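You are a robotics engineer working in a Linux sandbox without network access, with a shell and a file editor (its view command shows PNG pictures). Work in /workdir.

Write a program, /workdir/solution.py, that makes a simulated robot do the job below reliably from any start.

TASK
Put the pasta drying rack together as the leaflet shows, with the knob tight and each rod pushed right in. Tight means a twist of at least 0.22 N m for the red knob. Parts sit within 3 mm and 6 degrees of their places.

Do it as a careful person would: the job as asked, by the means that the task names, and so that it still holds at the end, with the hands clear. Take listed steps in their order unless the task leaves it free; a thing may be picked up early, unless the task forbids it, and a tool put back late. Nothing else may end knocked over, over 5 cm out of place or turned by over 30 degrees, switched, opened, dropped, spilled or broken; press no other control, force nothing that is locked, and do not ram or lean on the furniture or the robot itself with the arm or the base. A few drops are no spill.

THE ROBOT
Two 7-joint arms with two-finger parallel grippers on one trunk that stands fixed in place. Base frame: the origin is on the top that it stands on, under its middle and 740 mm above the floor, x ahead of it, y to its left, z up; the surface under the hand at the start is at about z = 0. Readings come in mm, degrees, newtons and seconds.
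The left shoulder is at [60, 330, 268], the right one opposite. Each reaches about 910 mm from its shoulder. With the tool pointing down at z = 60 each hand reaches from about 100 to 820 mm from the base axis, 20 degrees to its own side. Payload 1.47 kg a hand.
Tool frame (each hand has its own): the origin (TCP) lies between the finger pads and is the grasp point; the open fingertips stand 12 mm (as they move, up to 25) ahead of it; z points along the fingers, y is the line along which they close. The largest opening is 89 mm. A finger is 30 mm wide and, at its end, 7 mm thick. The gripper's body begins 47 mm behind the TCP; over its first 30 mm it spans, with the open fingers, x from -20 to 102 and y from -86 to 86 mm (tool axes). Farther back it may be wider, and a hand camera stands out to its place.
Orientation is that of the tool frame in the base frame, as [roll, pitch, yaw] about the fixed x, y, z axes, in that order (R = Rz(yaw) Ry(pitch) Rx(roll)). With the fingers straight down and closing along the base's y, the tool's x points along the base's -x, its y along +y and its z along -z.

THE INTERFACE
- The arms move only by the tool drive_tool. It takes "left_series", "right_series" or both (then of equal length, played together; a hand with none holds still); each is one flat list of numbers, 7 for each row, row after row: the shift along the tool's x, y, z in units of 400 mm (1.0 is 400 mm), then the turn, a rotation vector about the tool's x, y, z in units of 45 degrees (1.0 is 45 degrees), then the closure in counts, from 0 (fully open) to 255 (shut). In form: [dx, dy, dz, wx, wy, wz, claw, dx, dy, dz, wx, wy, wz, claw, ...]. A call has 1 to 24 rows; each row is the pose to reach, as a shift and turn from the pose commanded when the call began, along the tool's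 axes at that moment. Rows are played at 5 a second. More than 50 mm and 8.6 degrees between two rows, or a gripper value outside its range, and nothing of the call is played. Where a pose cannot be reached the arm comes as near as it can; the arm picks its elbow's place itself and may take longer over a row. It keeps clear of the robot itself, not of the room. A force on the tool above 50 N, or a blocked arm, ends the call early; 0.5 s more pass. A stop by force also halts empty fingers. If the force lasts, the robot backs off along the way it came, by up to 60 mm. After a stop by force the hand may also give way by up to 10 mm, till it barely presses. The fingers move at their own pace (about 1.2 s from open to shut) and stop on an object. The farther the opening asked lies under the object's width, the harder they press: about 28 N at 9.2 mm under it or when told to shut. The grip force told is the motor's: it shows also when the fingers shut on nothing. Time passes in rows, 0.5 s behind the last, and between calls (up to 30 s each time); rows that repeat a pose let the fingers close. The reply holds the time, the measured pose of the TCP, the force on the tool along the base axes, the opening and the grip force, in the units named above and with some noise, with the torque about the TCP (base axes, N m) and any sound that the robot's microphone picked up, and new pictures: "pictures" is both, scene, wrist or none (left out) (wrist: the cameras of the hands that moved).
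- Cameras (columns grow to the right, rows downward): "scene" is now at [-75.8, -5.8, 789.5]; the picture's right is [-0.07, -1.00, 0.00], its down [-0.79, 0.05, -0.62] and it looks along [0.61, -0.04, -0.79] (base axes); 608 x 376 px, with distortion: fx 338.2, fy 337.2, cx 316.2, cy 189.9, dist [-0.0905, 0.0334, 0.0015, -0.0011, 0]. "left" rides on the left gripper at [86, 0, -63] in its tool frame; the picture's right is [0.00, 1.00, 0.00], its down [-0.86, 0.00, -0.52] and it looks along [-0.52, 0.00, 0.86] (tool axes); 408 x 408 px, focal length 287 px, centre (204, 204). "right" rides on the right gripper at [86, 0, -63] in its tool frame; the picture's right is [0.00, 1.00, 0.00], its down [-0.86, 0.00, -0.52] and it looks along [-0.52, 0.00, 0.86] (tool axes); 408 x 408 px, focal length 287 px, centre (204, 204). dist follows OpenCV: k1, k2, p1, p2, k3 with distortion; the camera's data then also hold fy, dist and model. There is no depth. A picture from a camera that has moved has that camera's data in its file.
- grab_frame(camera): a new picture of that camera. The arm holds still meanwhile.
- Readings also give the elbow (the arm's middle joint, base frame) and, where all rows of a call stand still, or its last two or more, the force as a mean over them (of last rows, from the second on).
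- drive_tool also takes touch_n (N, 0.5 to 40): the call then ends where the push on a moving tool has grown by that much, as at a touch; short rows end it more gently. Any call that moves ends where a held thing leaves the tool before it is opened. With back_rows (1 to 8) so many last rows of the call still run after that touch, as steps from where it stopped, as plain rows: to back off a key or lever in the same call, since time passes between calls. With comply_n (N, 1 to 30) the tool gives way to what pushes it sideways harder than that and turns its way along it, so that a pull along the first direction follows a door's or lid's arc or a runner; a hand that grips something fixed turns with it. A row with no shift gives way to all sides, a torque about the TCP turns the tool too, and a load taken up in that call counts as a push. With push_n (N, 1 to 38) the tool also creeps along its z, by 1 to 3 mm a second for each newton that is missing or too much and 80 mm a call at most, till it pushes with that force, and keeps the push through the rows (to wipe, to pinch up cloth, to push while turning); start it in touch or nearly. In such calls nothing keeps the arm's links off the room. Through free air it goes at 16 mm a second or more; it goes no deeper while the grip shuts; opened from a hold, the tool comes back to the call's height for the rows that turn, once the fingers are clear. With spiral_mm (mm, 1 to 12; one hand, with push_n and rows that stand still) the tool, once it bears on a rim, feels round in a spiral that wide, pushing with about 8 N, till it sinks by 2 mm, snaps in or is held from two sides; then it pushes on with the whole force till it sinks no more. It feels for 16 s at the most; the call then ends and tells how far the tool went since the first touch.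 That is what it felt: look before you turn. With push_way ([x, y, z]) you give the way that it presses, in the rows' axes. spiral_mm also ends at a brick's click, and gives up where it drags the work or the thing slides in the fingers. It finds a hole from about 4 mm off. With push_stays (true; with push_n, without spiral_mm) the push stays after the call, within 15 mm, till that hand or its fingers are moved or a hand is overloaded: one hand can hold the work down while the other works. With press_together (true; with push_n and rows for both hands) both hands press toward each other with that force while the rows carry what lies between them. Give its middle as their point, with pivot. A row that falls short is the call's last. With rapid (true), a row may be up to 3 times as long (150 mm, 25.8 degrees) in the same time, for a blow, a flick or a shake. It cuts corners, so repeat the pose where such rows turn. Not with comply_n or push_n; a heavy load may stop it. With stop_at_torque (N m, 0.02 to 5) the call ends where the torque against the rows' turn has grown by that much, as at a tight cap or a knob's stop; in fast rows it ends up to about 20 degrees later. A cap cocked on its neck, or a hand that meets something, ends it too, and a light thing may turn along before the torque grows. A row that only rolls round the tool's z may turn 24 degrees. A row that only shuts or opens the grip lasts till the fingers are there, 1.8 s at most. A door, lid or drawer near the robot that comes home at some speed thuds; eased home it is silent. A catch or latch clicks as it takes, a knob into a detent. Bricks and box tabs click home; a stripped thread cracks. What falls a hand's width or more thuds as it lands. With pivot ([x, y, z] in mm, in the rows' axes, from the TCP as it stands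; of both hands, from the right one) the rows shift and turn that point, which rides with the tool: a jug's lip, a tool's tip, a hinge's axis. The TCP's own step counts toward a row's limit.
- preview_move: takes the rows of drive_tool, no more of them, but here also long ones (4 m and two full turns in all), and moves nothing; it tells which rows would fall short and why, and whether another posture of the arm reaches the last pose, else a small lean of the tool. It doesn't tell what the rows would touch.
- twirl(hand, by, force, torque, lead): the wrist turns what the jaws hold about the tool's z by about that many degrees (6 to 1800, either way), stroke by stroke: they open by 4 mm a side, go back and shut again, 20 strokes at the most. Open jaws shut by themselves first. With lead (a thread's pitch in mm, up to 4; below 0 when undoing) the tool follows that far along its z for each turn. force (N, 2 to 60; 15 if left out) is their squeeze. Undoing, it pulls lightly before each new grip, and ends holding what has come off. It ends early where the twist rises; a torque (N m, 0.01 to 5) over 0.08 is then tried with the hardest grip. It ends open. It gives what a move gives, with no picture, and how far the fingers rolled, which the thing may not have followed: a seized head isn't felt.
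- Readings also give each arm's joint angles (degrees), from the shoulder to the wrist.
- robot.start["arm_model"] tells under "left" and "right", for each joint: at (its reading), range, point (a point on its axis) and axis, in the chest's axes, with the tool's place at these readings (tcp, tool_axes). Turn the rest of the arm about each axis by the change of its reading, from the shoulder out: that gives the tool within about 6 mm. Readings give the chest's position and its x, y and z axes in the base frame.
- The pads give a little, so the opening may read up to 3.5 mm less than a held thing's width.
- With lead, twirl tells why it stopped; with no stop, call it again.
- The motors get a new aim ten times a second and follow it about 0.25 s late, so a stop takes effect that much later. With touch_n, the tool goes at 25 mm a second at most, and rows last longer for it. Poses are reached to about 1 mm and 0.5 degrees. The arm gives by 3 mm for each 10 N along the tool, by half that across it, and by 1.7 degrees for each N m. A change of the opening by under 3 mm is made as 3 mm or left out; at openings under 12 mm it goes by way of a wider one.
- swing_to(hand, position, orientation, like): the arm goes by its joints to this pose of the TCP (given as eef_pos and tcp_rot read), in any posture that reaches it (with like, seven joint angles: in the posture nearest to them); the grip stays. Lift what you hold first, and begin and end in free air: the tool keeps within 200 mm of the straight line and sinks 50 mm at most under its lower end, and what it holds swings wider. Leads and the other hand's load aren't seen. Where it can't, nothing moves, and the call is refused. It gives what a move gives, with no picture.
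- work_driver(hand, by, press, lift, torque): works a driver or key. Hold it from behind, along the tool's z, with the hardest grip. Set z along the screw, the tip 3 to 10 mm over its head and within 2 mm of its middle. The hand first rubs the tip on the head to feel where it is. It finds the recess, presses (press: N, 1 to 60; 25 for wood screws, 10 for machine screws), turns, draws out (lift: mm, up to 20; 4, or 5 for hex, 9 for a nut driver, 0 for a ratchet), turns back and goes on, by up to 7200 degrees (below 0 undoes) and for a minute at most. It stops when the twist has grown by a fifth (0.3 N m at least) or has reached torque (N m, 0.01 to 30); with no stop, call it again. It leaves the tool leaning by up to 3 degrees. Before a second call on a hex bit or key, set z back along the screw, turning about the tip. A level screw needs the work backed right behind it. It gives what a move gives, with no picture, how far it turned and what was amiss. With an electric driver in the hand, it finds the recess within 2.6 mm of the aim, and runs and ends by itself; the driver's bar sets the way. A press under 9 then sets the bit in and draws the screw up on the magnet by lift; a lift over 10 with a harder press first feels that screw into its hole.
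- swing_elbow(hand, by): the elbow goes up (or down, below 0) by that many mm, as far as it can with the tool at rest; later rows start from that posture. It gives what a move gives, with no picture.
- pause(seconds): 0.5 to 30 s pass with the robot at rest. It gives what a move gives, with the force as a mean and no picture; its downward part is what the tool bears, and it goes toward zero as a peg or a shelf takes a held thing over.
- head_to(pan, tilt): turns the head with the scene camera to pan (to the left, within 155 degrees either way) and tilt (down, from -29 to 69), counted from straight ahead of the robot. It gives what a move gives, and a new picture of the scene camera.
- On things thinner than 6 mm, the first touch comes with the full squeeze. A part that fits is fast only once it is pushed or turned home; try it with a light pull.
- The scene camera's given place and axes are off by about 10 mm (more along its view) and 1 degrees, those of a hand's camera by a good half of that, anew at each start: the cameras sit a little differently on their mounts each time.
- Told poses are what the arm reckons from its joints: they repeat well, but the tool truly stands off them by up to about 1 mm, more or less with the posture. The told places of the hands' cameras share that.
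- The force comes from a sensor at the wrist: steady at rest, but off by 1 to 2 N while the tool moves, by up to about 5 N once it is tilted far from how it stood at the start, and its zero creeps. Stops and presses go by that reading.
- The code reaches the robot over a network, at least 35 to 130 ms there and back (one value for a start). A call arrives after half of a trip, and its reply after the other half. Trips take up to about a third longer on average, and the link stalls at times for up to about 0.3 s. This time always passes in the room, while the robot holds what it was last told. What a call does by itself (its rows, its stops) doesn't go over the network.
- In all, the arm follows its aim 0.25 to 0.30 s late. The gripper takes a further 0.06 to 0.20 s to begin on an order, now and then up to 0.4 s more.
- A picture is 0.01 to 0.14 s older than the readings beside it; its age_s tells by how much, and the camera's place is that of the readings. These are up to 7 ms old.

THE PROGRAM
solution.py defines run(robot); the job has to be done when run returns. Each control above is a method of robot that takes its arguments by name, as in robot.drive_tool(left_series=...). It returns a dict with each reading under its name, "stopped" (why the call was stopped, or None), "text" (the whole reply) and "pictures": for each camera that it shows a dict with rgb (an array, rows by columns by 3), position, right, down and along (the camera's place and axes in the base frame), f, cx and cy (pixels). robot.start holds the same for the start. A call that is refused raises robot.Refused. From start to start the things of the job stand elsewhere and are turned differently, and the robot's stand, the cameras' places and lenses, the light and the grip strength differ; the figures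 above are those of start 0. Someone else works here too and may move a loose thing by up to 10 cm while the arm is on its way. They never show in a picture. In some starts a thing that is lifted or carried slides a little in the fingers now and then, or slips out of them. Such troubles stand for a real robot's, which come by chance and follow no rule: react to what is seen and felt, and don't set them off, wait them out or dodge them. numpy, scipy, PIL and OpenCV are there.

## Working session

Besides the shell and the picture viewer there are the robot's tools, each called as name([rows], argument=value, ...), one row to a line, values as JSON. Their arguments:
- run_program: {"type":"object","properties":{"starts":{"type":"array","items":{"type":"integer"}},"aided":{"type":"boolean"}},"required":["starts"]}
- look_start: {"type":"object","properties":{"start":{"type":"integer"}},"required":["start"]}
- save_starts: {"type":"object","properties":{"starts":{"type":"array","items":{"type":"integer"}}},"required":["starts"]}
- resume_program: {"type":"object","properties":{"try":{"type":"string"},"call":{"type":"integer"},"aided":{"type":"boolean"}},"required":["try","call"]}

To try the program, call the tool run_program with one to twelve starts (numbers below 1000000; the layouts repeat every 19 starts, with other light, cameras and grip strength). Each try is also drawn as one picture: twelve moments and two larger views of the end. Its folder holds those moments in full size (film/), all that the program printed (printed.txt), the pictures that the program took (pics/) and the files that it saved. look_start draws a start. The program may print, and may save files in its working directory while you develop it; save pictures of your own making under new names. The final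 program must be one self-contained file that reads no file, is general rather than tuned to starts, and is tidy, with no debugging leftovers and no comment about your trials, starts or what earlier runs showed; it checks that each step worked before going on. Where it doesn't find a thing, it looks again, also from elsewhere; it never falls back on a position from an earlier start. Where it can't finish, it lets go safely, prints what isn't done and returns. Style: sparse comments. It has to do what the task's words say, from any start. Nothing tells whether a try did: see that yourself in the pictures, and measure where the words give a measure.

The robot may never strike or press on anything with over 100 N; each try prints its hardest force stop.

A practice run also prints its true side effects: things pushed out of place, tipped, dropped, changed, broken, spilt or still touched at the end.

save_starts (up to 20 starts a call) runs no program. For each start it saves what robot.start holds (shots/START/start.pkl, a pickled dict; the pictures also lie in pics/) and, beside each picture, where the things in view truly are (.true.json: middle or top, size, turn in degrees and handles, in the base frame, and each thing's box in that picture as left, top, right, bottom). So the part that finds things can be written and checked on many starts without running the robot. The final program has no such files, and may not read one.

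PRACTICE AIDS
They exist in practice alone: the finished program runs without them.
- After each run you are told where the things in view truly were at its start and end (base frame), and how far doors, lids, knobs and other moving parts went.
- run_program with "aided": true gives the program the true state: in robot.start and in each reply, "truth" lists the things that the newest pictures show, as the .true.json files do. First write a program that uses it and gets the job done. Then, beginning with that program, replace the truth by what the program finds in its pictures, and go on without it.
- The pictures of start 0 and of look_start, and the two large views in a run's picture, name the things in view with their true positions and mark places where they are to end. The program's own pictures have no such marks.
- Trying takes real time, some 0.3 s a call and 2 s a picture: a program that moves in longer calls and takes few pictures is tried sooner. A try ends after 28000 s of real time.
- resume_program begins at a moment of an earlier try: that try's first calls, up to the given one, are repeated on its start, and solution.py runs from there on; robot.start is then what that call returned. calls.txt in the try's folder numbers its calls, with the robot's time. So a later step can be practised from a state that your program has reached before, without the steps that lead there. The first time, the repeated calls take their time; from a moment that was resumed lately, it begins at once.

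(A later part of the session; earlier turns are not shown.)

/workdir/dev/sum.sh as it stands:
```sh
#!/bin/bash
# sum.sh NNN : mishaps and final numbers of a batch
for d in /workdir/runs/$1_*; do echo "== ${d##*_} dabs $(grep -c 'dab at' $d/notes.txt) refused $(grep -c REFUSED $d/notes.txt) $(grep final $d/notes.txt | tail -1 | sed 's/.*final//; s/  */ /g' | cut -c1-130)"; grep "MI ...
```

run_program(starts=[107,120,121,122,123,124,125,128,129,130,131,165])

```text
start 107: the program ran to its end; ended at 1852 s after 882 calls; force stops 0; side effects: none; picture: runs/059_start107/film.png
truly, at the start (base frame, mm): notched foot middle [434.0, 12.0, 12.0], turned -146.0 degrees; arched foot middle [388.0, -280.0, 22.0], turned 90.0 degrees; rack post middle [464.0, -261.0, 35.0], turned -180.0 degrees; pale hub middle [601.0, -441.0, 28.0], turned 165.0 degrees; drying rod middle [641.0, 286.0, 27.0], turned -5.0 degrees; drying rod middle [604.0, 289.0, 27.0], turned -5.0 degrees; drying rod middle [566.0, 293.0, 27.0], turned -5.0 degrees; drying rod middle [528.0, 296.0, 27.0], turned -5.0 degrees; red collar middle [687.0, -413.0, 15.0], turned 85.0 degrees; dark hub middle [553.0, -275.0, 29.0], turned 90.0 degrees; drying rod middle [490.0, 300.0, 27.0], turned -5.0 degrees; drying rod middle [452.0, 304.0, 27.0], turned -5.0 degrees; drying rod middle [414.0, 307.0, 27.0], turned -5.0 degrees; drying rod middle [377.0, 311.0, 27.0], turned -5.0 degrees; brass washer middle [638.0, -320.0, 19.0], turned 90.0 degrees; red knob middle [632.0, -203.0, 26.0], turned -166.0 degrees
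truly, at the end (base frame, mm): notched foot middle [618.0, 7.0, 12.0], turned -45.0 degrees; arched foot middle [618.0, 8.0, 12.0], turned -135.0 degrees; rack post middle [618.0, 7.0, 135.0], turned 135.0 degrees; pale hub middle [618.0, 7.0, 180.0], turned -135.0 degrees; drying rod middle [553.0, 69.0, 172.0], turned -125.0 degrees; drying rod middle [682.0, -55.0, 172.0], turned -134.0 degrees; drying rod middle [554.0, -57.0, 172.0], turned -42.0 degrees; drying rod middle [683.0, 69.0, 171.0], turned -56.0 degrees; dark hub middle [618.0, 7.0, 234.0], turned 135.0 degrees; drying rod middle [617.0, 97.0, 225.0], turned -8.0 degrees; drying rod middle [620.0, -82.0, 225.0], turned 4.0 degrees; drying rod middle [527.0, 7.0, 225.0], turned -87.0 degrees; drying rod middle [707.0, 6.0, 225.0], turned 87.0 degrees; brass washer middle [617.0, 8.0, 254.0], turned 125.0 degrees; red knob middle [618.0, 7.0, 271.0], turned 155.0 degrees; rod board middle [512.0, 338.0, 14.0], turned 84.0 degrees
Stopped, because the right arm finds no way. Not done: making sure that all rods are right in.

start 120: the program ran to its end; ended at 1456 s after 726 calls; force stops 0; side effects: none; picture: runs/059_start120/film.png
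truly, at the start (base frame, mm): notched foot middle [481.0, 16.0, 12.0], turned 34.0 degrees; arched foot middle [388.0, -280.0, 22.0], turned 90.0 degrees; rack post middle [464.0, -261.0, 35.0], turned -180.0 degrees; pale hub middle [553.0, -385.0, 29.0], turned 90.0 degrees; drying rod middle [632.0, 329.0, 27.0], turned 1.0 degrees; drying rod middle [594.0, 328.0, 27.0], turned 1.0 degrees; drying rod middle [556.0, 327.0, 27.0], turned 1.0 degrees; drying rod middle [518.0, 326.0, 27.0], turned 1.0 degrees; red collar middle [633.0, -90.0, 18.0], turned -114.0 degrees; dark hub middle [553.0, -275.0, 29.0], turned 90.0 degrees; drying rod middle [480.0, 326.0, 27.0], turned 1.0 degrees; drying rod middle [442.0, 325.0, 27.0], turned 1.0 degrees; drying rod middle [404.0, 324.0, 27.0], turned 1.0 degrees; drying rod middle [366.0, 323.0, 27.0], turned 1.0 degrees; brass washer middle [638.0, -320.0, 19.0], turned 90.0 degrees; red knob middle [667.0, -259.0, 26.0], turned -95.0 degrees
truly, at the end (base frame, mm): notched foot middle [475.0, 36.0, 12.0], turned 42.0 degrees; arched foot middle [475.0, 36.0, 12.0], turned -47.0 degrees; rack post middle [475.0, 36.0, 135.0], turned 132.0 degrees; pale hub middle [475.0, 36.0, 180.0], turned 132.0 degrees; drying rod middle [541.0, 97.0, 171.0], turned -49.0 degrees; drying rod middle [409.0, -26.0, 172.0], turned -38.0 degrees; drying rod middle [415.0, 102.0, 172.0], turned -136.0 degrees; drying rod middle [536.0, -30.0, 172.0], turned -137.0 degrees; red collar middle [475.0, 36.0, 207.0], turned -138.0 degrees; dark hub middle [475.0, 36.0, 234.0], turned 132.0 degrees; drying rod middle [480.0, 125.0, 225.0], turned -175.0 degrees; drying rod middle [472.0, -54.0, 225.0], turned 0.0 degrees; drying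 rod middle [385.0, 39.0, 226.0], turned -90.0 degrees; drying rod middle [564.0, 32.0, 225.0], turned -94.0 degrees; brass washer middle [475.0, 35.0, 254.0], turned 42.0 degrees; red knob middle [475.0, 36.0, 271.0], turned -144.0 degrees
The rack is together, with the knob tight and all eight rods pushed in.

start 121: the program ran to its end; ended at 1512 s after 769 calls; force stops 0; side effects: none; picture: runs/059_start121/film.png
truly, at the start (base frame, mm): notched foot middle [449.0, 36.0, 12.0], turned 137.0 degrees; arched foot middle [389.0, -284.0, 22.0], turned 91.0 degrees; rack post middle [464.0, -265.0, 35.0], turned -179.0 degrees; pale hub middle [555.0, -387.0, 29.0], turned 91.0 degrees; drying rod middle [642.0, 316.0, 27.0], turned 0.0 degrees; drying rod middle [604.0, 316.0, 27.0], turned 0.0 degrees; drying rod middle [566.0, 316.0, 27.0], turned 0.0 degrees; drying rod middle [528.0, 316.0, 27.0], turned 0.0 degrees; red collar middle [669.0, -420.0, 18.0], turned 137.0 degrees; dark hub middle [554.0, -277.0, 29.0], turned 91.0 degrees; drying rod middle [490.0, 316.0, 27.0], turned 0.0 degrees; drying rod middle [452.0, 316.0, 27.0], turned 0.0 degrees; drying rod middle [414.0, 316.0, 27.0], turned 0.0 degrees; drying rod middle [376.0, 316.0, 27.0], turned 0.0 degrees; brass washer middle [639.0, -322.0, 19.0], turned 91.0 degrees; red knob middle [638.0, -232.0, 26.0], turned 91.0 degrees
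truly, at the end (base frame, mm): notched foot middle [484.0, 34.0, 12.0], turned 134.0 degrees; arched foot middle [484.0, 34.0, 12.0], turned -136.0 degrees; rack post middle [484.0, 34.0, 135.0], turned 133.0 degrees; pale hub middle [484.0, 34.0, 180.0], turned 133.0 degrees; drying rod middle [550.0, 96.0, 172.0], turned -55.0 degrees; drying rod middle [418.0, -27.0, 172.0], turned -45.0 degrees; drying rod middle [423.0, 100.0, 172.0], turned -135.0 degrees; drying rod middle [546.0, -31.0, 172.0], turned -137.0 degrees; dark hub middle [484.0, 34.0, 234.0], turned 133.0 degrees; drying rod middle [488.0, 124.0, 225.0], turned -175.0 degrees; drying rod middle [480.0, -55.0, 226.0], turned -2.0 degrees; drying rod middle [395.0, 37.0, 225.0], turned -90.0 degrees; drying rod middle [574.0, 30.0, 225.0], turned -101.0 degrees; brass washer middle [484.0, 34.0, 254.0], turned 163.0 degrees; red knob middle [484.0, 34.0, 271.0], turned 25.0 degrees; rod board middle [509.0, 356.0, 14.0], turned 90.0 degrees
The rack is together, with the knob tight and all eight rods pushed in.

start 122: the program ran to its end; ended at 1454 s after 726 calls; force stops 0; side effects: none; picture: runs/059_start122/film.png
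truly, at the start (base frame, mm): notched foot middle [574.0, -59.0, 12.0], turned -7.0 degrees; arched foot middle [388.0, -380.0, 22.0], turned 90.0 degrees; rack post middle [464.0, -361.0, 35.0], turned -180.0 degrees; pale hub middle [556.0, -544.0, 27.0], turned 138.0 degrees; drying rod middle [642.0, 168.0, 27.0], turned 2.0 degrees; drying rod middle [604.0, 167.0, 27.0], turned 2.0 degrees; drying rod middle [566.0, 165.0, 27.0], turned 2.0 degrees; drying rod middle [528.0, 164.0, 27.0], turned 2.0 degrees; red collar middle [557.0, -210.0, 18.0], turned -154.0 degrees; dark hub middle [553.0, -375.0, 29.0], turned 90.0 degrees; drying rod middle [490.0, 163.0, 27.0], turned 2.0 degrees; drying rod middle [453.0, 161.0, 27.0], turned 2.0 degrees; drying rod middle [415.0, 160.0, 27.0], turned 2.0 degrees; drying rod middle [377.0, 159.0, 27.0], turned 2.0 degrees; brass washer middle [638.0, -420.0, 19.0], turned 90.0 degrees; red knob middle [667.0, -360.0, 26.0], turned 147.0 degrees
truly, at the end (base frame, mm): notched foot middle [526.0, -80.0, 12.0], turned 43.0 degrees; arched foot middle [526.0, -80.0, 12.0], turned 134.0 degrees; rack post middle [525.0, -80.0, 135.0], turned 133.0 degrees; pale hub middle [525.0, -80.0, 180.0], turned 134.0 degrees; drying rod middle [591.0, -18.0, 172.0], turned -55.0 degrees; drying rod middle [460.0, -141.0, 172.0], turned -45.0 degrees; drying rod middle [464.0, -14.0, 172.0], turned -135.0 degrees; drying rod middle [530.0, 10.0, 225.0], turned -175.0 degrees; dark hub middle [525.0, -80.0, 234.0], turned 133.0 degrees; drying rod middle [521.0, -169.0, 225.0], turned -2.0 degrees; drying rod middle [436.0, -75.0, 225.0], turned -91.0 degrees; drying rod middle [615.0, -84.0, 226.0], turned -93.0 degrees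; drying rod middle [588.0, -144.0, 172.0], turned 46.0 degrees; brass washer middle [525.0, -79.0, 254.0], turned 134.0 degrees; red knob middle [525.0, -80.0, 271.0], turned 59.0 degrees
The rack is together, with the knob tight and all eight rods pushed in.

start 123: the program ran to its end; ended at 1484 s after 742 calls; force stops 0; side effects: none; picture: runs/059_start123/film.png
truly, at the start (base frame, mm): notched foot middle [538.0, 7.0, 12.0], turned 152.0 degrees; arched foot middle [388.0, -280.0, 22.0], turned 90.0 degrees; rack post middle [464.0, -261.0, 35.0], turned -180.0 degrees; pale hub middle [558.0, -402.0, 29.0], turned -99.0 degrees; drying rod middle [643.0, 295.0, 27.0], turned -3.0 degrees; drying rod middle [605.0, 296.0, 27.0], turned -3.0 degrees; drying rod middle [567.0, 298.0, 27.0], turned -3.0 degrees; drying rod middle [529.0, 300.0, 27.0], turned -3.0 degrees; red collar middle [683.0, -125.0, 16.0], turned -99.0 degrees; dark hub middle [553.0, -275.0, 29.0], turned 90.0 degrees; drying rod middle [491.0, 302.0, 27.0], turned -3.0 degrees; drying rod middle [453.0, 303.0, 27.0], turned -3.0 degrees; drying rod middle [415.0, 305.0, 27.0], turned -3.0 degrees; drying rod middle [377.0, 307.0, 27.0], turned -3.0 degrees; brass washer middle [638.0, -320.0, 19.0], turned 90.0 degrees; red knob middle [642.0, -259.0, 26.0], turned 39.0 degrees
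truly, at the end (base frame, mm): notched foot middle [481.0, 34.0, 12.0], turned 133.0 degrees; arched foot middle [481.0, 34.0, 12.0], turned -136.0 degrees; rack post middle [481.0, 34.0, 135.0], turned 132.0 degrees; pale hub middle [481.0, 34.0, 180.0], turned -136.0 degrees; drying rod middle [546.0, 96.0, 172.0], turned -55.0 degrees; drying rod middle [416.0, -28.0, 172.0], turned -45.0 degrees; drying rod middle [419.0, 99.0, 171.0], turned -134.0 degrees; drying rod middle [543.0, -31.0, 172.0], turned -137.0 degrees; dark hub middle [481.0, 34.0, 234.0], turned 133.0 degrees; drying rod middle [484.0, 123.0, 225.0], turned -174.0 degrees; drying rod middle [477.0, -56.0, 226.0], turned -2.0 degrees; drying rod middle [391.0, 38.0, 225.0], turned -91.0 degrees; drying rod middle [570.0, 30.0, 225.0], turned -101.0 degrees; brass washer middle [481.0, 34.0, 254.0], turned 102.0 degrees; red knob middle [481.0, 34.0, 271.0], turned -26.0 degrees; rod board middle [511.0, 341.0, 14.0], turned 87.0 degrees
The rack is together, with the knob tight and all eight rods pushed in.

start 124: the program ran to its end; ended at 1421 s after 711 calls; force stops 0; side effects: none; picture: runs/059_start124/film.png
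truly, at the start (base frame, mm): notched foot middle [483.0, 89.0, 12.0], turned -170.0 degrees; arched foot middle [388.0, -280.0, 22.0], turned 90.0 degrees; rack post middle [464.0, -261.0, 35.0], turned -180.0 degrees; pale hub middle [539.0, -422.0, 29.0], turned 75.0 degrees; drying rod middle [643.0, 337.0, 27.0], turned 1.0 degrees; drying rod middle [605.0, 336.0, 27.0], turned 1.0 degrees; drying rod middle [567.0, 336.0, 27.0], turned 1.0 degrees; drying rod middle [529.0, 335.0, 27.0], turned 1.0 degrees; red collar middle [557.0, -93.0, 18.0], turned -153.0 degrees; dark hub middle [553.0, -275.0, 29.0], turned 90.0 degrees; drying rod middle [491.0, 334.0, 27.0], turned 1.0 degrees; drying rod middle [453.0, 334.0, 27.0], turned 1.0 degrees; drying rod middle [415.0, 333.0, 27.0], turned 1.0 degrees; drying rod middle [377.0, 332.0, 27.0], turned 1.0 degrees; brass washer middle [638.0, -320.0, 19.0], turned 90.0 degrees; red knob middle [638.0, -230.0, 26.0], turned 90.0 degrees
truly, at the end (base frame, mm): notched foot middle [471.0, 47.0, 12.0], turned 145.0 degrees; arched foot middle [471.0, 47.0, 12.0], turned -125.0 degrees; rack post middle [471.0, 47.0, 135.0], turned 145.0 degrees; pale hub middle [471.0, 48.0, 180.0], turned 146.0 degrees; drying rod middle [398.0, 99.0, 172.0], turned -123.0 degrees; drying rod middle [545.0, -4.0, 171.0], turned -134.0 degrees; drying rod middle [419.0, -26.0, 172.0], turned -33.0 degrees; drying rod middle [522.0, 121.0, 172.0], turned -43.0 degrees; red collar middle [471.0, 48.0, 207.0], turned -124.0 degrees; dark hub middle [471.0, 47.0, 234.0], turned 55.0 degrees; drying rod middle [560.0, 62.0, 226.0], turned -88.0 degrees; drying rod middle [383.0, 32.0, 225.0], turned -78.0 degrees; drying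 rod middle [457.0, 136.0, 225.0], turned -163.0 degrees; drying rod middle [486.0, -41.0, 226.0], turned 10.0 degrees; brass washer middle [471.0, 47.0, 254.0], turned 145.0 degrees; red knob middle [471.0, 47.0, 271.0], turned 62.0 degrees
The rack is together, with the knob tight and all eight rods pushed in.

start 125: the program ran to its end; ended at 1672 s after 792 calls; force stops 0; side effects: none; picture: runs/059_start125/film.png
truly, at the start (base frame, mm): notched foot middle [450.0, 103.0, 12.0], turned -153.0 degrees; arched foot middle [388.0, -180.0, 22.0], turned 90.0 degrees; rack post middle [464.0, -161.0, 35.0], turned -180.0 degrees; pale hub middle [552.0, -340.0, 28.0], turned 108.0 degrees; drying rod middle [630.0, 416.0, 27.0], turned -1.0 degrees; drying rod middle [592.0, 417.0, 27.0], turned -1.0 degrees; drying rod middle [554.0, 417.0, 27.0], turned -1.0 degrees; drying rod middle [516.0, 417.0, 27.0], turned -1.0 degrees; red collar middle [574.0, -21.0, 18.0], turned 1.0 degrees; dark hub middle [553.0, -175.0, 29.0], turned 90.0 degrees; drying rod middle [478.0, 418.0, 27.0], turned -1.0 degrees; drying rod middle [440.0, 418.0, 27.0], turned -1.0 degrees; drying rod middle [402.0, 418.0, 27.0], turned -1.0 degrees; drying rod middle [364.0, 419.0, 27.0], turned -1.0 degrees; brass washer middle [638.0, -220.0, 19.0], turned 90.0 degrees; red knob middle [638.0, -130.0, 26.0], turned 90.0 degrees
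truly, at the end (base frame, mm): notched foot middle [476.0, 134.0, 12.0], turned -137.0 degrees; arched foot middle [476.0, 134.0, 12.0], turned -46.0 degrees; rack post middle [476.0, 134.0, 135.0], turned 133.0 degrees; pale hub middle [476.0, 134.0, 180.0], turned 43.0 degrees; drying rod middle [538.0, 69.0, 172.0], turned -138.0 degrees; drying rod middle [415.0, 200.0, 172.0], turned -135.0 degrees; drying rod middle [541.0, 195.0, 172.0], turned -49.0 degrees; drying rod middle [410.0, 73.0, 172.0], turned -45.0 degrees; dark hub middle [476.0, 134.0, 234.0], turned 133.0 degrees; drying rod middle [479.0, 224.0, 225.0], turned 169.0 degrees; drying rod middle [472.0, 45.0, 225.0], turned 0.0 degrees; drying rod middle [386.0, 137.0, 225.0], turned 80.0 degrees; drying rod middle [565.0, 131.0, 226.0], turned -100.0 degrees; brass washer middle [476.0, 135.0, 254.0], turned 163.0 degrees; red knob middle [476.0, 134.0, 271.0], turned 23.0 degrees; rod board middle [498.0, 458.0, 14.0], turned 89.0 degrees
The rack is together, with the knob tight and all eight rods pushed in.

start 128: the program ran to its end; ended at 1487 s after 731 calls; force stops 0; side effects: none; picture: runs/059_start128/film.png
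truly, at the start (base frame, mm): notched foot middle [493.0, -77.0, 12.0], turned -161.0 degrees; arched foot middle [388.0, -380.0, 22.0], turned 90.0 degrees; rack post middle [464.0, -361.0, 35.0], turned -180.0 degrees; pale hub middle [553.0, -534.0, 29.0], turned 81.0 degrees; drying rod middle [649.0, 173.0, 27.0], turned -2.0 degrees; drying rod middle [611.0, 174.0, 27.0], turned -2.0 degrees; drying rod middle [573.0, 176.0, 27.0], turned -2.0 degrees; drying rod middle [535.0, 177.0, 27.0], turned -2.0 degrees; red collar middle [430.0, -192.0, 18.0], turned -101.0 degrees; dark hub middle [553.0, -375.0, 29.0], turned 90.0 degrees; drying rod middle [497.0, 178.0, 27.0], turned -2.0 degrees; drying rod middle [459.0, 180.0, 27.0], turned -2.0 degrees; drying rod middle [421.0, 181.0, 27.0], turned -2.0 degrees; drying rod middle [383.0, 183.0, 27.0], turned -2.0 degrees; brass washer middle [638.0, -420.0, 19.0], turned 90.0 degrees; red knob middle [645.0, -357.0, 26.0], turned -159.0 degrees
truly, at the end (base frame, mm): notched foot middle [459.0, -66.0, 12.0], turned -139.0 degrees; arched foot middle [459.0, -66.0, 12.0], turned -49.0 degrees; rack post middle [459.0, -66.0, 135.0], turned 131.0 degrees; pale hub middle [459.0, -66.0, 180.0], turned 133.0 degrees; drying rod middle [399.0, 0.0, 172.0], turned -136.0 degrees; drying rod middle [518.0, -133.0, 172.0], turned -140.0 degrees; drying rod middle [392.0, -127.0, 172.0], turned -46.0 degrees; drying rod middle [524.0, -6.0, 172.0], turned -56.0 degrees; dark hub middle [459.0, -66.0, 234.0], turned 132.0 degrees; drying rod middle [465.0, 23.0, 225.0], turned -12.0 degrees; drying rod middle [454.0, -156.0, 225.0], turned -1.0 degrees; drying rod middle [369.0, -61.0, 225.0], turned -91.0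 degrees; drying rod middle [548.0, -72.0, 225.0], turned -96.0 degrees; brass washer middle [459.0, -67.0, 254.0], turned 131.0 degrees; red knob middle [459.0, -66.0, 271.0], turned 161.0 degrees
The rack is together, with the knob tight and all eight rods pushed in.

start 129: the program ran to its end; ended at 1482 s after 731 calls; force stops 0; side effects: none; picture: runs/059_start129/film.png
truly, at the start (base frame, mm): notched foot middle [595.0, -10.0, 12.0], turned -2.0 degrees; arched foot middle [390.0, -386.0, 22.0], turned 91.0 degrees; rack post middle [465.0, -367.0, 35.0], turned -179.0 degrees; pale hub middle [569.0, -519.0, 29.0], turned -25.0 degrees; drying rod middle [646.0, 222.0, 27.0], turned 3.0 degrees; drying rod middle [608.0, 220.0, 27.0], turned 3.0 degrees; drying rod middle [570.0, 218.0, 27.0], turned 3.0 degrees; drying rod middle [532.0, 216.0, 27.0], turned 3.0 degrees; red collar middle [661.0, -274.0, 18.0], turned -23.0 degrees; dark hub middle [555.0, -379.0, 29.0], turned 91.0 degrees; drying rod middle [494.0, 214.0, 27.0], turned 3.0 degrees; drying rod middle [457.0, 212.0, 27.0], turned 3.0 degrees; drying rod middle [419.0, 210.0, 27.0], turned 3.0 degrees; drying rod middle [381.0, 208.0, 27.0], turned 3.0 degrees; brass washer middle [640.0, -423.0, 19.0], turned 91.0 degrees; red knob middle [639.0, -333.0, 26.0], turned 91.0 degrees
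truly, at the end (base frame, mm): notched foot middle [481.0, -41.0, 12.0], turned 46.0 degrees; arched foot middle [481.0, -41.0, 12.0], turned -43.0 degrees; rack post middle [480.0, -41.0, 135.0], turned 137.0 degrees; pale hub middle [480.0, -41.0, 180.0], turned 48.0 degrees; drying rod middle [414.0, 19.0, 172.0], turned -130.0 degrees; drying rod middle [548.0, -99.0, 172.0], turned -131.0 degrees; drying rod middle [420.0, -107.0, 171.0], turned -40.0 degrees; drying rod middle [540.0, 26.0, 172.0], turned -50.0 degrees; dark hub middle [480.0, -41.0, 234.0], turned 137.0 degrees; drying rod middle [478.0, 49.0, 225.0], turned -171.0 degrees; drying rod middle [484.0, -130.0, 226.0], turned 4.0 degrees; drying rod middle [391.0, -43.0, 225.0], turned -86.0 degrees; drying rod middle [570.0, -38.0, 226.0], turned -95.0 degrees; brass washer middle [481.0, -41.0, 254.0], turned 171.0 degrees; red knob middle [480.0, -41.0, 271.0], turned 100.0 degrees; rod board middle [511.0, 255.0, 14.0], turned 93.0 degrees
The rack is together, with the knob tight and all eight rods pushed in.

start 130: the program ran to its end; ended at 1578 s after 776 calls; force stops 0; side effects: none; picture: runs/059_start130/film.png
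truly, at the start (base frame, mm): notched foot middle [515.0, 71.0, 12.0], turned 37.0 degrees; arched foot middle [338.0, -230.0, 22.0], turned 90.0 degrees; rack post middle [414.0, -211.0, 35.0], turned -180.0 degrees; pale hub middle [530.0, -379.0, 29.0], turned -17.0 degrees; drying rod middle [604.0, 352.0, 27.0], turned -1.0 degrees; drying rod middle [566.0, 353.0, 27.0], turned -1.0 degrees; drying rod middle [528.0, 353.0, 27.0], turned -1.0 degrees; drying rod middle [490.0, 354.0, 27.0], turned -1.0 degrees; red collar middle [605.0, -124.0, 18.0], turned 90.0 degrees; dark hub middle [503.0, -225.0, 29.0], turned 90.0 degrees; drying rod middle [452.0, 354.0, 27.0], turned -1.0 degrees; drying rod middle [414.0, 355.0, 27.0], turned -1.0 degrees; drying rod middle [376.0, 355.0, 27.0], turned -1.0 degrees; drying rod middle [338.0, 356.0, 27.0], turned -1.0 degrees; brass washer middle [588.0, -270.0, 19.0], turned 90.0 degrees; red knob middle [618.0, -180.0, 26.0], turned 86.0 degrees
truly, at the end (base frame, mm): notched foot middle [473.0, 84.0, 12.0], turned 44.0 degrees; arched foot middle [473.0, 84.0, 12.0], turned -46.0 degrees; rack post middle [473.0, 84.0, 135.0], turned 135.0 degrees; pale hub middle [473.0, 84.0, 180.0], turned -43.0 degrees; drying rod middle [535.0, 150.0, 172.0], turned -45.0 degrees; drying rod middle [412.0, 18.0, 172.0], turned -35.0 degrees; drying rod middle [408.0, 146.0, 172.0], turned -132.0 degrees; drying rod middle [539.0, 23.0, 172.0], turned -141.0 degrees; red collar middle [473.0, 83.0, 207.0], turned 46.0 degrees; dark hub middle [473.0, 84.0, 234.0], turned 45.0 degrees; drying rod middle [562.0, 83.0, 225.0], turned -99.0 degrees; drying rod middle [383.0, 85.0, 225.0], turned -83.0 degrees; drying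 rod middle [474.0, 173.0, 225.0], turned -172.0 degrees; drying rod middle [473.0, -6.0, 226.0], turned 2.0 degrees; brass washer middle [473.0, 84.0, 254.0], turned 46.0 degrees; red knob middle [473.0, 84.0, 271.0], turned 48.0 degrees
The rack is together, with the knob tight and all eight rods pushed in.

start 131: the program ran to its end; ended at 1649 s after 809 calls; force stops 0; side effects: none; picture: runs/059_start131/film.png
truly, at the start (base frame, mm): notched foot middle [523.0, -30.0, 12.0], turned 10.0 degrees; arched foot middle [388.0, -330.0, 22.0], turned 90.0 degrees; rack post middle [464.0, -311.0, 35.0], turned -180.0 degrees; pale hub middle [553.0, -435.0, 29.0], turned 90.0 degrees; drying rod middle [660.0, 270.0, 27.0], turned 2.0 degrees; drying rod middle [622.0, 269.0, 27.0], turned 2.0 degrees; drying rod middle [584.0, 267.0, 27.0], turned 2.0 degrees; drying rod middle [546.0, 266.0, 27.0], turned 2.0 degrees; red collar middle [663.0, -147.0, 18.0], turned -104.0 degrees; dark hub middle [553.0, -325.0, 29.0], turned 90.0 degrees; drying rod middle [508.0, 265.0, 27.0], turned 2.0 degrees; drying rod middle [470.0, 263.0, 27.0], turned 2.0 degrees; drying rod middle [432.0, 262.0, 27.0], turned 2.0 degrees; drying rod middle [394.0, 261.0, 27.0], turned 2.0 degrees; brass washer middle [638.0, -370.0, 19.0], turned 90.0 degrees; red knob middle [655.0, -274.0, 26.0], turned 102.0 degrees
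truly, at the end (base frame, mm): notched foot middle [488.0, 19.0, 12.0], turned 42.0 degrees; arched foot middle [488.0, 19.0, 12.0], turned -48.0 degrees; rack post middle [488.0, 19.0, 135.0], turned 132.0 degrees; pale hub middle [488.0, 19.0, 180.0], turned 134.0 degrees; drying rod middle [553.0, 81.0, 172.0], turned -54.0 degrees; drying rod middle [424.0, -44.0, 172.0], turned -43.0 degrees; drying rod middle [426.0, 84.0, 172.0], turned -134.0 degrees; drying rod middle [550.0, -46.0, 172.0], turned -137.0 degrees; dark hub middle [488.0, 19.0, 234.0], turned 133.0 degrees; drying rod middle [398.0, 23.0, 225.0], turned -91.0 degrees; drying rod middle [577.0, 15.0, 225.0], turned -100.0 degrees; drying rod middle [485.0, -71.0, 225.0], turned -1.0 degrees; drying rod middle [492.0, 108.0, 225.0], turned -11.0 degrees; brass washer middle [488.0, 18.0, 254.0], turned 104.0 degrees; red knob middle [488.0, 19.0, 271.0], turned -68.0 degrees; hub board middle [513.0, -310.0, 18.0], turned 90.0 degrees
The rack is together, with the knob tight and all eight rods pushed in.

start 165: the program ran to its end; ended at 626 s after 345 calls; force stops 0; side effects: none; picture: runs/059_start165/film.png
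truly, at the start (base frame, mm): notched foot middle [465.0, -29.0, 12.0], turned -112.0 degrees; arched foot middle [614.0, -348.0, 22.0], turned 135.0 degrees; rack post middle [654.0, -281.0, 35.0], turned -135.0 degrees; pale hub middle [875.0, -304.0, 29.0], turned 1.0 degrees; drying rod middle [381.0, 229.0, 27.0], turned 45.0 degrees; drying rod middle [354.0, 202.0, 27.0], turned 45.0 degrees; drying rod middle [327.0, 175.0, 27.0], turned 45.0 degrees; drying rod middle [300.0, 148.0, 27.0], turned 45.0 degrees; red collar middle [686.0, -3.0, 14.0], turned -87.0 degrees; dark hub middle [727.0, -228.0, 29.0], turned 135.0 degrees; drying rod middle [273.0, 122.0, 27.0], turned 45.0 degrees; drying rod middle [246.0, 95.0, 27.0], turned 45.0 degrees; drying rod middle [219.0, 68.0, 27.0], turned 45.0 degrees; drying rod middle [192.0, 41.0, 27.0], turned 45.0 degrees; brass washer middle [819.0, -199.0, 19.0], turned 135.0 degrees; red knob middle [755.0, -136.0, 26.0], turned 135.0 degrees
truly, at the end (base frame, mm): notched foot middle [508.0, -2.0, 12.0], turned -91.0 degrees; arched foot middle [508.0, -2.0, 12.0], turned 179.0 degrees; rack post middle [508.0, -2.0, 135.0], turned 89.0 degrees; pale hub middle [508.0, -2.0, 180.0], turned 89.0 degrees; drying rod middle [381.0, 229.0, 27.0], turned 45.0 degrees; drying rod middle [354.0, 202.0, 27.0], turned 45.0 degrees; drying rod middle [327.0, 175.0, 27.0], turned 45.0 degrees; drying rod middle [300.0, 148.0, 27.0], turned 45.0 degrees; red collar middle [508.0, -2.0, 207.0], turned 179.0 degrees; dark hub middle [508.0, -2.0, 234.0], turned 89.0 degrees; drying rod middle [273.0, 122.0, 27.0], turned 45.0 degrees; drying rod middle [246.0, 95.0, 27.0], turned 45.0 degrees; drying rod middle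 [219.0, 68.0, 27.0], turned 45.0 degrees; drying rod middle [192.0, 41.0, 27.0], turned 45.0 degrees; brass washer middle [508.0, -2.0, 254.0], turned -141.0 degrees; red knob middle [532.0, -211.0, 26.0], turned 110.0 degrees
Stopped, because the knob cannot be reached. Not done: fitting the knob, tightening the knob, finding the bores, putting in rod 1, putting in rod 2, putting in rod 3, putting in rod 4, putting in rod 5, putting in rod 6, putting in rod 7, putting in rod 8, making sure that all rods are right in.
```

```bash
cd /workdir; dev/sum.sh 059
```

```text
== start107 dabs 1 refused 0  proud [0.75 0.25 1.37 0.87 1. 0.71 2.33 0.96] askew [ 1.73 0.91 -0.33 -3.24 0.66 2.76 1.12 -1.04]
[40 v16] touched on the way None [-0.05  0.12 -0.91 -0.1   0.07 -0.06]
[41 v16] MISHAP Failed('the notched foot lost') | None | take < set_foot < build
[45 v18] find notched foot at [438.09  11.92   0.  ] 0.80 [493.87  45.71   0.07] [-0.    0.01  1.  ]
[640 v200]  wide [0.68 0.66 0.65 0.61 0.59 0.59] [-24.89  -1.97  67.41   0.39  67.9    2.11]
[647 v201] MISHAP Failed('the rod 8 lost') | None | check_load < insert < fit_rod < build
[652 v203] find notched foot at [479.75  37.77   0.  ] 0.00
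[657 v205] find notched foot at [ 584.09 -150.12   -0.08] 0.78 [616.2    8.52  -0.34] [ 0.   -0.02  1.  ]
[666 v209] find rod 8 at [374.99 310.87   0.  ] 0.79 [346.7  320.18  16.06] [ 0.1   0.99 -0.  ]
[764 v237] MISHAP Failed('the right arm finds no way') | None | follow < press_home < inspect < build
[784 v243] MISHAP Failed('the right arm finds no way') | None | follow < press_home < inspect < build
[804 v249] MISHAP Failed('the right arm finds no way') | None | follow < press_home < inspect < build
[822 v255] MISHAP Failed('the left arm finds no way') | None | follow < press_home < inspect < build
[840 v261] MISHAP Failed('the right arm finds no way') | None | follow < press_home < inspect < build
[858 v267] MISHAP Failed('the left arm finds no way') | None | follow < press_home < inspect < build
[876 v273] MISHAP Failed('the right arm finds no way') | None | follow < press_home < inspect < build
== start120 dabs 0 refused 0  proud [1.53 1.41 1.14 1.3 0.97 1.17 1.09 0.92] askew [ 0.38 0.48 -1.05 0.02 -0.72 0.82 0.67 0.76]
== start121 dabs 0 refused 0  proud [0.88 0.96 1.13 0.7 0.96 0.82 1.21 1.1 ] askew [-0.37 -1.19 -0.51 -0.38 -0.94 -0.68 0.39 -0.91]
[124 v41] touched on the way True [ 0.72 -0.33  8.27 -0.23  0.03 -0.16]
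[125 v41] MISHAP Failed('the pale hub lost') | None | take < lower_on < fit_part < build
[133 v45] find pale hub at [ 555.76 -387.04    0.  ] 0.80 [ 527.44 -397.82    9.59] [-0. -0.  1.]
== start122 dabs 0 refused 0  proud [0.75 0.78 1.07 1.38 0.78 0.9 1.05 0.81] askew [-0.68 -0.78 -0.67 0.75 -0.35 -0.12 -0.41 0.15]
== start123 dabs 1 refused 0  proud [1.15 0.86 1.29 1.53 0.75 0.95 0.82 1.4 ] askew [-1.03 -1.07 -0.84 -0.13 0.03 -0.43 -0.51 -0.5 ]
[196 v59] MISHAP Failed('the dark hub lost') | left the tool | check_hold < act < _drop_act < play < drive < slide < slide_clear <
[206 v63] find dark hub at [ 521.57 -215.85    0.  ] 0.78 [ 543.37 -256.66    9.18] [-0.01  0.    1.  ]
== start124 dabs 1 refused 1  proud [0.99 1.49 1.46 0.98 0.85 0.91 1.06 0.88] askew [-0.66 -0.21 -0.83 0.09 -0.36 0.27 -0.63 -0.05]
== start125 dabs 0 refused 0  proud [0.89 0.79 0.73 0.8 0.64 0.69 0.58 0.99] askew [ 0.12 -0.7 -0.77 -1.21 -0.52 -0.04 0.57 -0.56]
[192 v60] touched on the way None [-0.16  0.65 -0.31 -0.05  0.18 -0.18]
[193 v60] MISHAP Failed('the dark hub lost') | None | take < lower_on < fit_part < build
[203 v64] find dark hub at [ 553.13 -178.04    0.  ] 0.74 [ 545.93 -242.07    9.05] [-0.01  0.    1.  ]
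[517 v162] MISHAP Failed('the rod 5 lost') | left the tool | check_hold < act < _drop_act < swing < follow < team_up < insert < fi
[527 v166] find rod 5 at [472.85 291.36   0.  ] 0.71 [521.51 295.03  15.69] [0.86 0.5  0.01]
[583 v184] MISHAP Failed('the rod 6 lost') | left the tool | check_hold < act < _drop_act < play < drive < slide < take < insert <
[594 v188] find rod 6 at [440.81 418.26   0.  ] 0.77 [441.34 404.53  27.  ] [ 0.02  1.   -0.  ]
== start128 dabs 0 refused 0  proud [0.94 0.6 1.08 0.94 0.83 0.96 0.99 0.95] askew [-0.93 -1.28 -0.82 -0.11 -0.79 0.43 -0.4 -0.79]
== start129 dabs 2 refused 0  proud [1.14 1.37 1.48 1.22 0.77 1.17 1. 1.02] askew [-1.07 0.68 -1.35 -0.73 -0.54 0.68 -0.49 -0.39]
== start130 dabs 2 refused 0  proud [1.36 1. 0.99 0.66 0.88 1.16 0.94 1.06] askew [ 0.08 0.01 -1.18 -0.09 -0.6 -0.56 -0.34 0.32]
== start131 dabs 0 refused 0  proud [1.08 0.95 0.99 0.77 0.89 0.86 0.62 0.7 ] askew [-0.42 1.19 0.12 -0.28 -0.38 -0.33 0.47 -0.42]
[36 v16] find pale hub at [ 620.79 -108.29   -0.47] 0.00
[40 v18] find pale hub at [609.69 191.5   -0.37] 0.00
[44 v20] find pale hub at [ 630.78 -378.11   -0.56] 0.80 [ 552.95 -434.65    8.97] [ 0. -0.  1.]
[52 v24] find knob at [ 620.79 -108.29   -0.47] 0.70 [ 655.2  -275.69    6.94] [0. 0. 1.]
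[235 v78] MISHAP Failed('the washer lost') | None | take < lower_on < fit_part < build
[243 v82] find washer at [ 637.79 -367.74    0.  ] 0.87 [ 638.8  -370.02   13.87] [0. 0. 1.]
[282 v94] MISHAP Failed('the knob lost') | None | take < lower_on < fit_part < build
[290 v98] find knob at [ 656.51 -274.53    0.  ] 0.91 [ 656.23 -273.81    6.1 ] [-0.   -0.01  1.  ]
== start165 dabs 2 refused 2 
[203 v62] MISHAP Failed('the dark hub lost') | left the tool | check_hold < act < _drop_act < play < drive < slide < slide_clear <
[215 v66] find dark hub at [ 616.38 -132.7     0.  ] 0.86 [ 617.39 -127.15    9.34] [-0. -0.  1.]
[307 v89] MISHAP Failed('the knob lost') | left the tool | check_hold < act < _drop_act < play < drive < slide < slide_clear < car
[317 v93] find knob at [ 647.78 -124.65    0.  ] 0.76 [ 532.87 -210.17   44.22] [-0.   -0.08 -1.  ]
[321 v95] MISHAP Failed('the knob cannot be reached') | None | take < lower_on < fit_part < build
[325 v97] MISHAP Failed('the knob cannot be reached') | None | take < lower_on < fit_part < build
[329 v99] MISHAP Failed('the knob cannot be reached') | None | take < lower_on < fit_part < build
[333 v101] MISHAP Failed('the knob cannot be reached') | None | take < lower_on < fit_part < build
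[337 v103] MISHAP Failed('the knob cannot be reached') | None | take < lower_on < fit_part < build
[341 v105] MISHAP Failed('the knob cannot be reached') | None | take < lower_on < fit_part < build
```

```bash
cd /workdir; grep -n "site\|foot\b" runs/059_start107/notes.txt | head -12 | cut -c1-160; echo; tail -n 40 runs/059_start107/notes.txt | cut -c1-220; echo ======; grep -n -A40 "fitting the knob" runs/059_start165/notes.txt | cut -c1-200 | head -60
```

```text
5:[32 v13] arched foot 0.82
13:[34 v14] == 1 placing the notched foot t=73 real=170 cpu=25 rss=254
14:[34 v14] site [478.04  36.71] 45.0 0.19827644423103263
15:[37 v15] take notched foot: left cost 3.5 w44 tilt 0 seen 0.77 [ 0.03 -0.59 -0.25 -0.02 -0.16  0.04]
18:[41 v16] MISHAP Failed('the notched foot is not where it should be') | None | take < set_foot < build
19:[41 v16] == 1 placing the notched foot t=89 real=205 cpu=30 rss=254
20:[45 v18] find notched foot at [438.09  11.92   0.  ] 0.80 [493.87  45.71   0.07] [-0.    0.01  1.  ]
22:[49 v20] site [478.04  36.71] 45.0 0.19827644423103263
23:[52 v21] take notched foot: left cost 3.0 w44 tilt 0 seen 0.77 [ 0.09 -0.37 -0.08 -0.05  0.03 -0.05]
28:[65 v25]  foot 0.81 [478.16  37.69  -0.17]
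29:[65 v25] == 2 fitting the arched foot t=132 real=302 cpu=40 rss=254
30:[68 v26] take arched foot: right cost 4.0 w44 tilt 0 seen 0.85 [ 0.35  0.52 -0.29  0.23  0.04  0.04]

[776 v241]    0.67/0.67/806: notc 0.80 arch 0.71 post 0.62 pale 0.67 dark 0.58 coll 0.61 wash 0.61 knob 0.53 [ 0.17 -0.16  0.1   0.08 -0.01 -0.57]
[781 v243]    0.67/0.67/1380: notc 0.78 arch 0.69 post 0.60 pale 0.62 dark 0.65 coll 0.61 wash 0.63 knob 0.57 [-0.24  0.06 -0.03  0.01 -0.06  0.24]
[781 v243]    0.71/0.72/2958: notc 0.78 arch 0.71 post 0.59 pale 0.59 dark 0.68 coll 0.62 wash 0.63 knob 0.56 rod  0.73 rod  0.84 rod  0.69 rod  0.78 rod  0.67 rod  0.73 rod  0.82 rod  0.79 [ 0.15 -0.19  0.02  0.02  0.04
[781 v243]  final proud [ 1.01  0.79 -1.06  0.84  1.08  0.61  2.33  1.06] askew [ 1.88  1.19 -0.13 -2.86  0.71  2.55  0.9  -1.13]
[784 v243] MISHAP Failed('the right arm finds no way') | None | follow < press_home < inspect < build
[784 v243] == 19 making sure that all rods are right in t=1630 real=3764 cpu=419 rss=254
[792 v245]    0.70/0.69/803: notc 0.80 arch 0.73 post 0.76 pale 0.69 dark 0.59 coll 0.66 wash 0.61 knob 0.54 [-0.24  0.04  0.05 -0.07 -0.11 -1.47]
[796 v247]    0.67/0.67/851: notc 0.79 arch 0.74 post 0.68 pale 0.66 dark 0.49 coll 0.41 wash 0.54 knob 0.55 [ 0.84 -0.63 -0.28  0.15  0.08 -0.61]
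[801 v249]    0.67/0.67/1434: notc 0.78 arch 0.72 post 0.64 pale 0.60 dark 0.63 coll 0.40 wash 0.58 knob 0.57 [-0.28  0.42 -0.19 -0.06 -0.03  0.85]
[801 v249]    0.71/0.71/3017: notc 0.78 arch 0.72 post 0.64 pale 0.58 dark 0.67 coll 0.44 wash 0.52 knob 0.54 rod  0.75 rod  0.82 rod  0.69 rod  0.71 rod  0.56 rod  0.75 rod  0.80 rod  0.82 [-0.25  0.23  0.16 -0.    0.03
[801 v249]  final proud [0.83 0.77 1.37 0.99 1.13 0.53 2.54 1.23] askew [ 1.97  1.13 -0.15 -3.09  0.72  2.64  0.92 -1.12]
[804 v249] MISHAP Failed('the right arm finds no way') | None | follow < press_home < inspect < build
[804 v249] == 19 making sure that all rods are right in t=1673 real=3817 cpu=434 rss=254
[812 v251]    0.69/0.69/844: notc 0.80 arch 0.73 post 0.66 pale 0.62 dark 0.74 coll 0.52 wash 0.68 knob 0.56 [-0.62  0.71  0.21 -0.13 -0.22 -0.86]
[816 v253]    0.71/0.72/757: notc 0.82 arch 0.76 post 0.78 pale 0.68 dark 0.63 coll 0.61 wash 0.66 knob 0.57 [-0.31 -0.67  0.13  0.23 -0.01  1.15]
[821 v255]    0.72/0.72/1311: notc 0.82 arch 0.74 post 0.76 pale 0.63 dark 0.70 coll 0.62 wash 0.65 knob 0.61 [ 0.17 -0.   -0.08 -0.05  0.09  0.12]
[821 v255]    0.73/0.73/2819: notc 0.81 arch 0.75 post 0.75 pale 0.63 dark 0.70 coll 0.61 wash 0.64 knob 0.60 rod  0.74 rod  0.82 rod  0.67 rod  0.74 rod  0.66 rod  0.74 rod  0.78 rod  0.82 [-0.15  0.12  0.05 -0.06 -0.  
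[821 v255]  final proud [0.63 0.23 1.23 0.84 0.5  0.38 1.99 1.4 ] askew [ 1.35  0.6  -0.91 -3.54  0.66  2.52  0.86 -1.08]
[822 v255] MISHAP Failed('the left arm finds no way') | None | follow < press_home < inspect < build
[822 v255] == 19 making sure that all rods are right in t=1714 real=3866 cpu=449 rss=254
[828 v257]    0.69/0.69/769: notc 0.80 arch 0.75 post 0.67 pale 0.63 dark 0.62 coll 0.57 wash 0.70 knob 0.58 [ 0.16 -0.13  0.08  0.12  0.01  0.51]
[832 v259]    0.70/0.70/767: notc 0.81 arch 0.75 post 0.73 pale 0.65 dark 0.67 coll 0.53 wash 0.69 knob 0.56 [ 0.24  0.19 -0.06 -0.01  0.04  0.01]
[837 v261]    0.71/0.71/1344: notc 0.80 arch 0.76 post 0.70 pale 0.62 dark 0.70 coll 0.53 wash 0.69 knob 0.58 [-0.01 -0.05 -0.1  -0.    0.02 -0.02]
[837 v261]    0.72/0.72/2968: notc 0.81 arch 0.75 post 0.69 pale 0.63 dark 0.69 coll 0.53 wash 0.69 knob 0.58 rod  0.62 rod  0.80 rod  0.73 rod  0.75 rod  0.66 rod  0.77 rod  0.76 rod  0.79 [-0.02 -0.16  0.02  0.01  0.02
[837 v261]  final proud [0.71 0.65 1.14 0.58 0.7  0.39 2.26 0.78] askew [ 1.33  0.75 -0.94 -3.65  0.35  2.21  0.52 -1.31]
[840 v261] MISHAP Failed('the right arm finds no way') | None | follow < press_home < inspect < build
[840 v261] == 19 making sure that all rods are right in t=1749 real=3910 cpu=463 rss=254
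[848 v263]    0.68/0.69/660: notc 0.83 arch 0.74 post 0.66 pale 0.61 dark 0.54 coll 0.00 wash 0.57 knob 0.58 [ 0.15 -0.1  -0.06 -0.2  -0.05 -0.91]
[852 v265]    0.70/0.70/801: notc 0.81 arch 0.72 post 0.77 pale 0.64 dark 0.58 coll 0.59 wash 0.59 knob 0.57 [ 0.21  0.44  0.26 -0.02  0.02 -1.7 ]
[857 v267]    0.68/0.68/1329: notc 0.78 arch 0.69 post 0.73 pale 0.62 dark 0.67 coll 0.59 wash 0.61 knob 0.56 [-0.07 -0.05 -0.07 -0.    0.02 -0.5 ]
[857 v267]    0.73/0.73/2789: notc 0.82 arch 0.73 post 0.74 pale 0.61 dark 0.68 coll 0.59 wash 0.57 knob 0.58 rod  0.76 rod  0.76 rod  0.70 rod  0.78 rod  0.76 rod  0.82 rod  0.79 rod  0.77 [-0.12  0.15  0.01 -0.02  0.01
[857 v267]  final proud [0.83 0.43 1.47 0.76 0.98 0.5  2.27 1.11] askew [ 1.81  1.24 -0.48 -2.95  0.61  2.54  1.02 -0.85]
[858 v267] MISHAP Failed('the left arm finds no way') | None | follow < press_home < inspect < build
[858 v267] == 19 making sure that all rods are right in t=1795 real=3962 cpu=477 rss=254
[864 v269]    0.69/0.68/858: notc 0.78 arch 0.74 post 0.62 pale 0.68 dark 0.61 coll 0.55 wash 0.67 knob 0.56 [ 0.41 -0.82 -0.26  0.1   0.15  1.26]
[868 v271]    0.71/0.70/743: notc 0.80 arch 0.71 post 0.78 pale 0.64 dark 0.63 coll 0.58 wash 0.65 knob 0.57 [-0.58  0.52  0.01 -0.01 -0.2  -3.17]
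[873 v273]    0.69/0.69/1312: notc 0.79 arch 0.70 post 0.74 pale 0.60 dark 0.64 coll 0.58 wash 0.64 knob 0.59 [ 0.1   0.04 -0.08  0.01  0.07  0.27]
[873 v273]    0.72/0.72/2975: notc 0.79 arch 0.72 post 0.75 pale 0.56 dark 0.66 coll 0.58 wash 0.58 knob 0.58 rod  0.72 rod  0.87 rod  0.65 rod  0.82 rod  0.67 rod  0.78 rod  0.77 rod  0.77 [ 0.17  0.12  0.1  -0.01  0.04
[873 v273]  final proud [0.75 0.25 1.37 0.87 1.   0.71 2.33 0.96] askew [ 1.73  0.91 -0.33 -3.24  0.66  2.76  1.12 -1.04]
[876 v273] MISHAP Failed('the right arm finds no way') | None | follow < press_home < inspect < build
======
114:[296 v86] == 8 fitting the knob t=547 real=1153 cpu=152 rss=284
115-[300 v87] take knob: right cost 5.4 w34 tilt 26 seen 0.80 [ 0.22 -0.32 -0.49  0.   -0.12  0.02]
116-[303 v88]  between the fingers 0.58 [ 0.28 -0.13  0.12  0.32 -0.45 -0.25]
117-[306 v89]  width 33.6 in hand 0.57 0.62 [-3.29  0.61 -1.56 -1.23 -6.93  0.13]
118-[307 v89]    ! drive_tool stopped in row 6 (right hand): the held thing left the tool; the commanded pose is now the measured one
119-[307 v89] MISHAP Failed('the knob is not where it should be') | stopped in row 6 (right hand): the held thing left the tool; the commanded pose is now the measured one | check_hold < act < _drop_a
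120:[307 v89] == 8 fitting the knob t=563 real=1172 cpu=153 rss=284
121-[313 v91]    0.78/0.78/898: notc 0.85 arch 0.77 post 0.80 pale 0.78 dark 0.72 coll 0.69 wash 0.70 [-1.03  0.75  0.03  0.17  0.18 -0.22]
122-[317 v93] find knob at [ 647.78 -124.65    0.  ] 0.76 [ 532.87 -210.17   44.22] [-0.   -0.08 -1.  ]
123-[321 v95]  closely 0.72 [ 1.25 -1.08 -0.91  3.58  1.94 -2.29]
124-[321 v95] MISHAP Failed('the knob cannot be reached') | None | take < lower_on < fit_part < build
125:[321 v95] == 8 fitting the knob t=592 real=1206 cpu=156 rss=284
126-[325 v97]    0.77/0.77/899: notc 0.86 arch 0.77 post 0.76 pale 0.79 dark 0.68 coll 0.71 wash 0.70 [-0.43 -0.14 -0.07 -0.02  0.01  0.21]
127-[325 v97] MISHAP Failed('the knob cannot be reached') | None | take < lower_on < fit_part < build
128:[325 v97] == 8 fitting the knob t=596 real=1212 cpu=157 rss=284
129-[329 v99]    0.79/0.78/929: notc 0.85 arch 0.81 post 0.77 pale 0.78 dark 0.76 coll 0.71 wash 0.70 [ 0.23 -0.3  -0.36  0.01  0.04  0.15]
130-[329 v99] MISHAP Failed('the knob cannot be reached') | None | take < lower_on < fit_part < build
131:[329 v99] == 8 fitting the knob t=600 real=1219 cpu=159 rss=284
132-[333 v101]    0.77/0.77/918: notc 0.87 arch 0.77 post 0.76 pale 0.78 dark 0.70 coll 0.69 wash 0.70 [-0.22  0.11  0.66  0.06  0.1   0.14]
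133-[333 v101] MISHAP Failed('the knob cannot be reached') | None | take < lower_on < fit_part < build
134:[333 v101] == 8 fitting the knob t=605 real=1226 cpu=160 rss=284
135-[337 v103]    0.78/0.78/873: notc 0.84 arch 0.81 post 0.77 pale 0.72 dark 0.74 coll 0.59 wash 0.73 [ 0.7  -0.23 -0.91 -0.1   0.06  0.1 ]
136-[337 v103] MISHAP Failed('the knob cannot be reached') | None | take < lower_on < fit_part < build
137:[337 v103] == 8 fitting the knob t=610 real=1234 cpu=162 rss=284
138-[341 v105]    0.79/0.79/929: notc 0.83 arch 0.79 post 0.76 pale 0.79 dark 0.81 coll 0.73 wash 0.71 [-0.25 -0.59  0.35  0.04 -0.03 -0.18]
139-[341 v105] MISHAP Failed('the knob cannot be reached') | None | take < lower_on < fit_part < build
```

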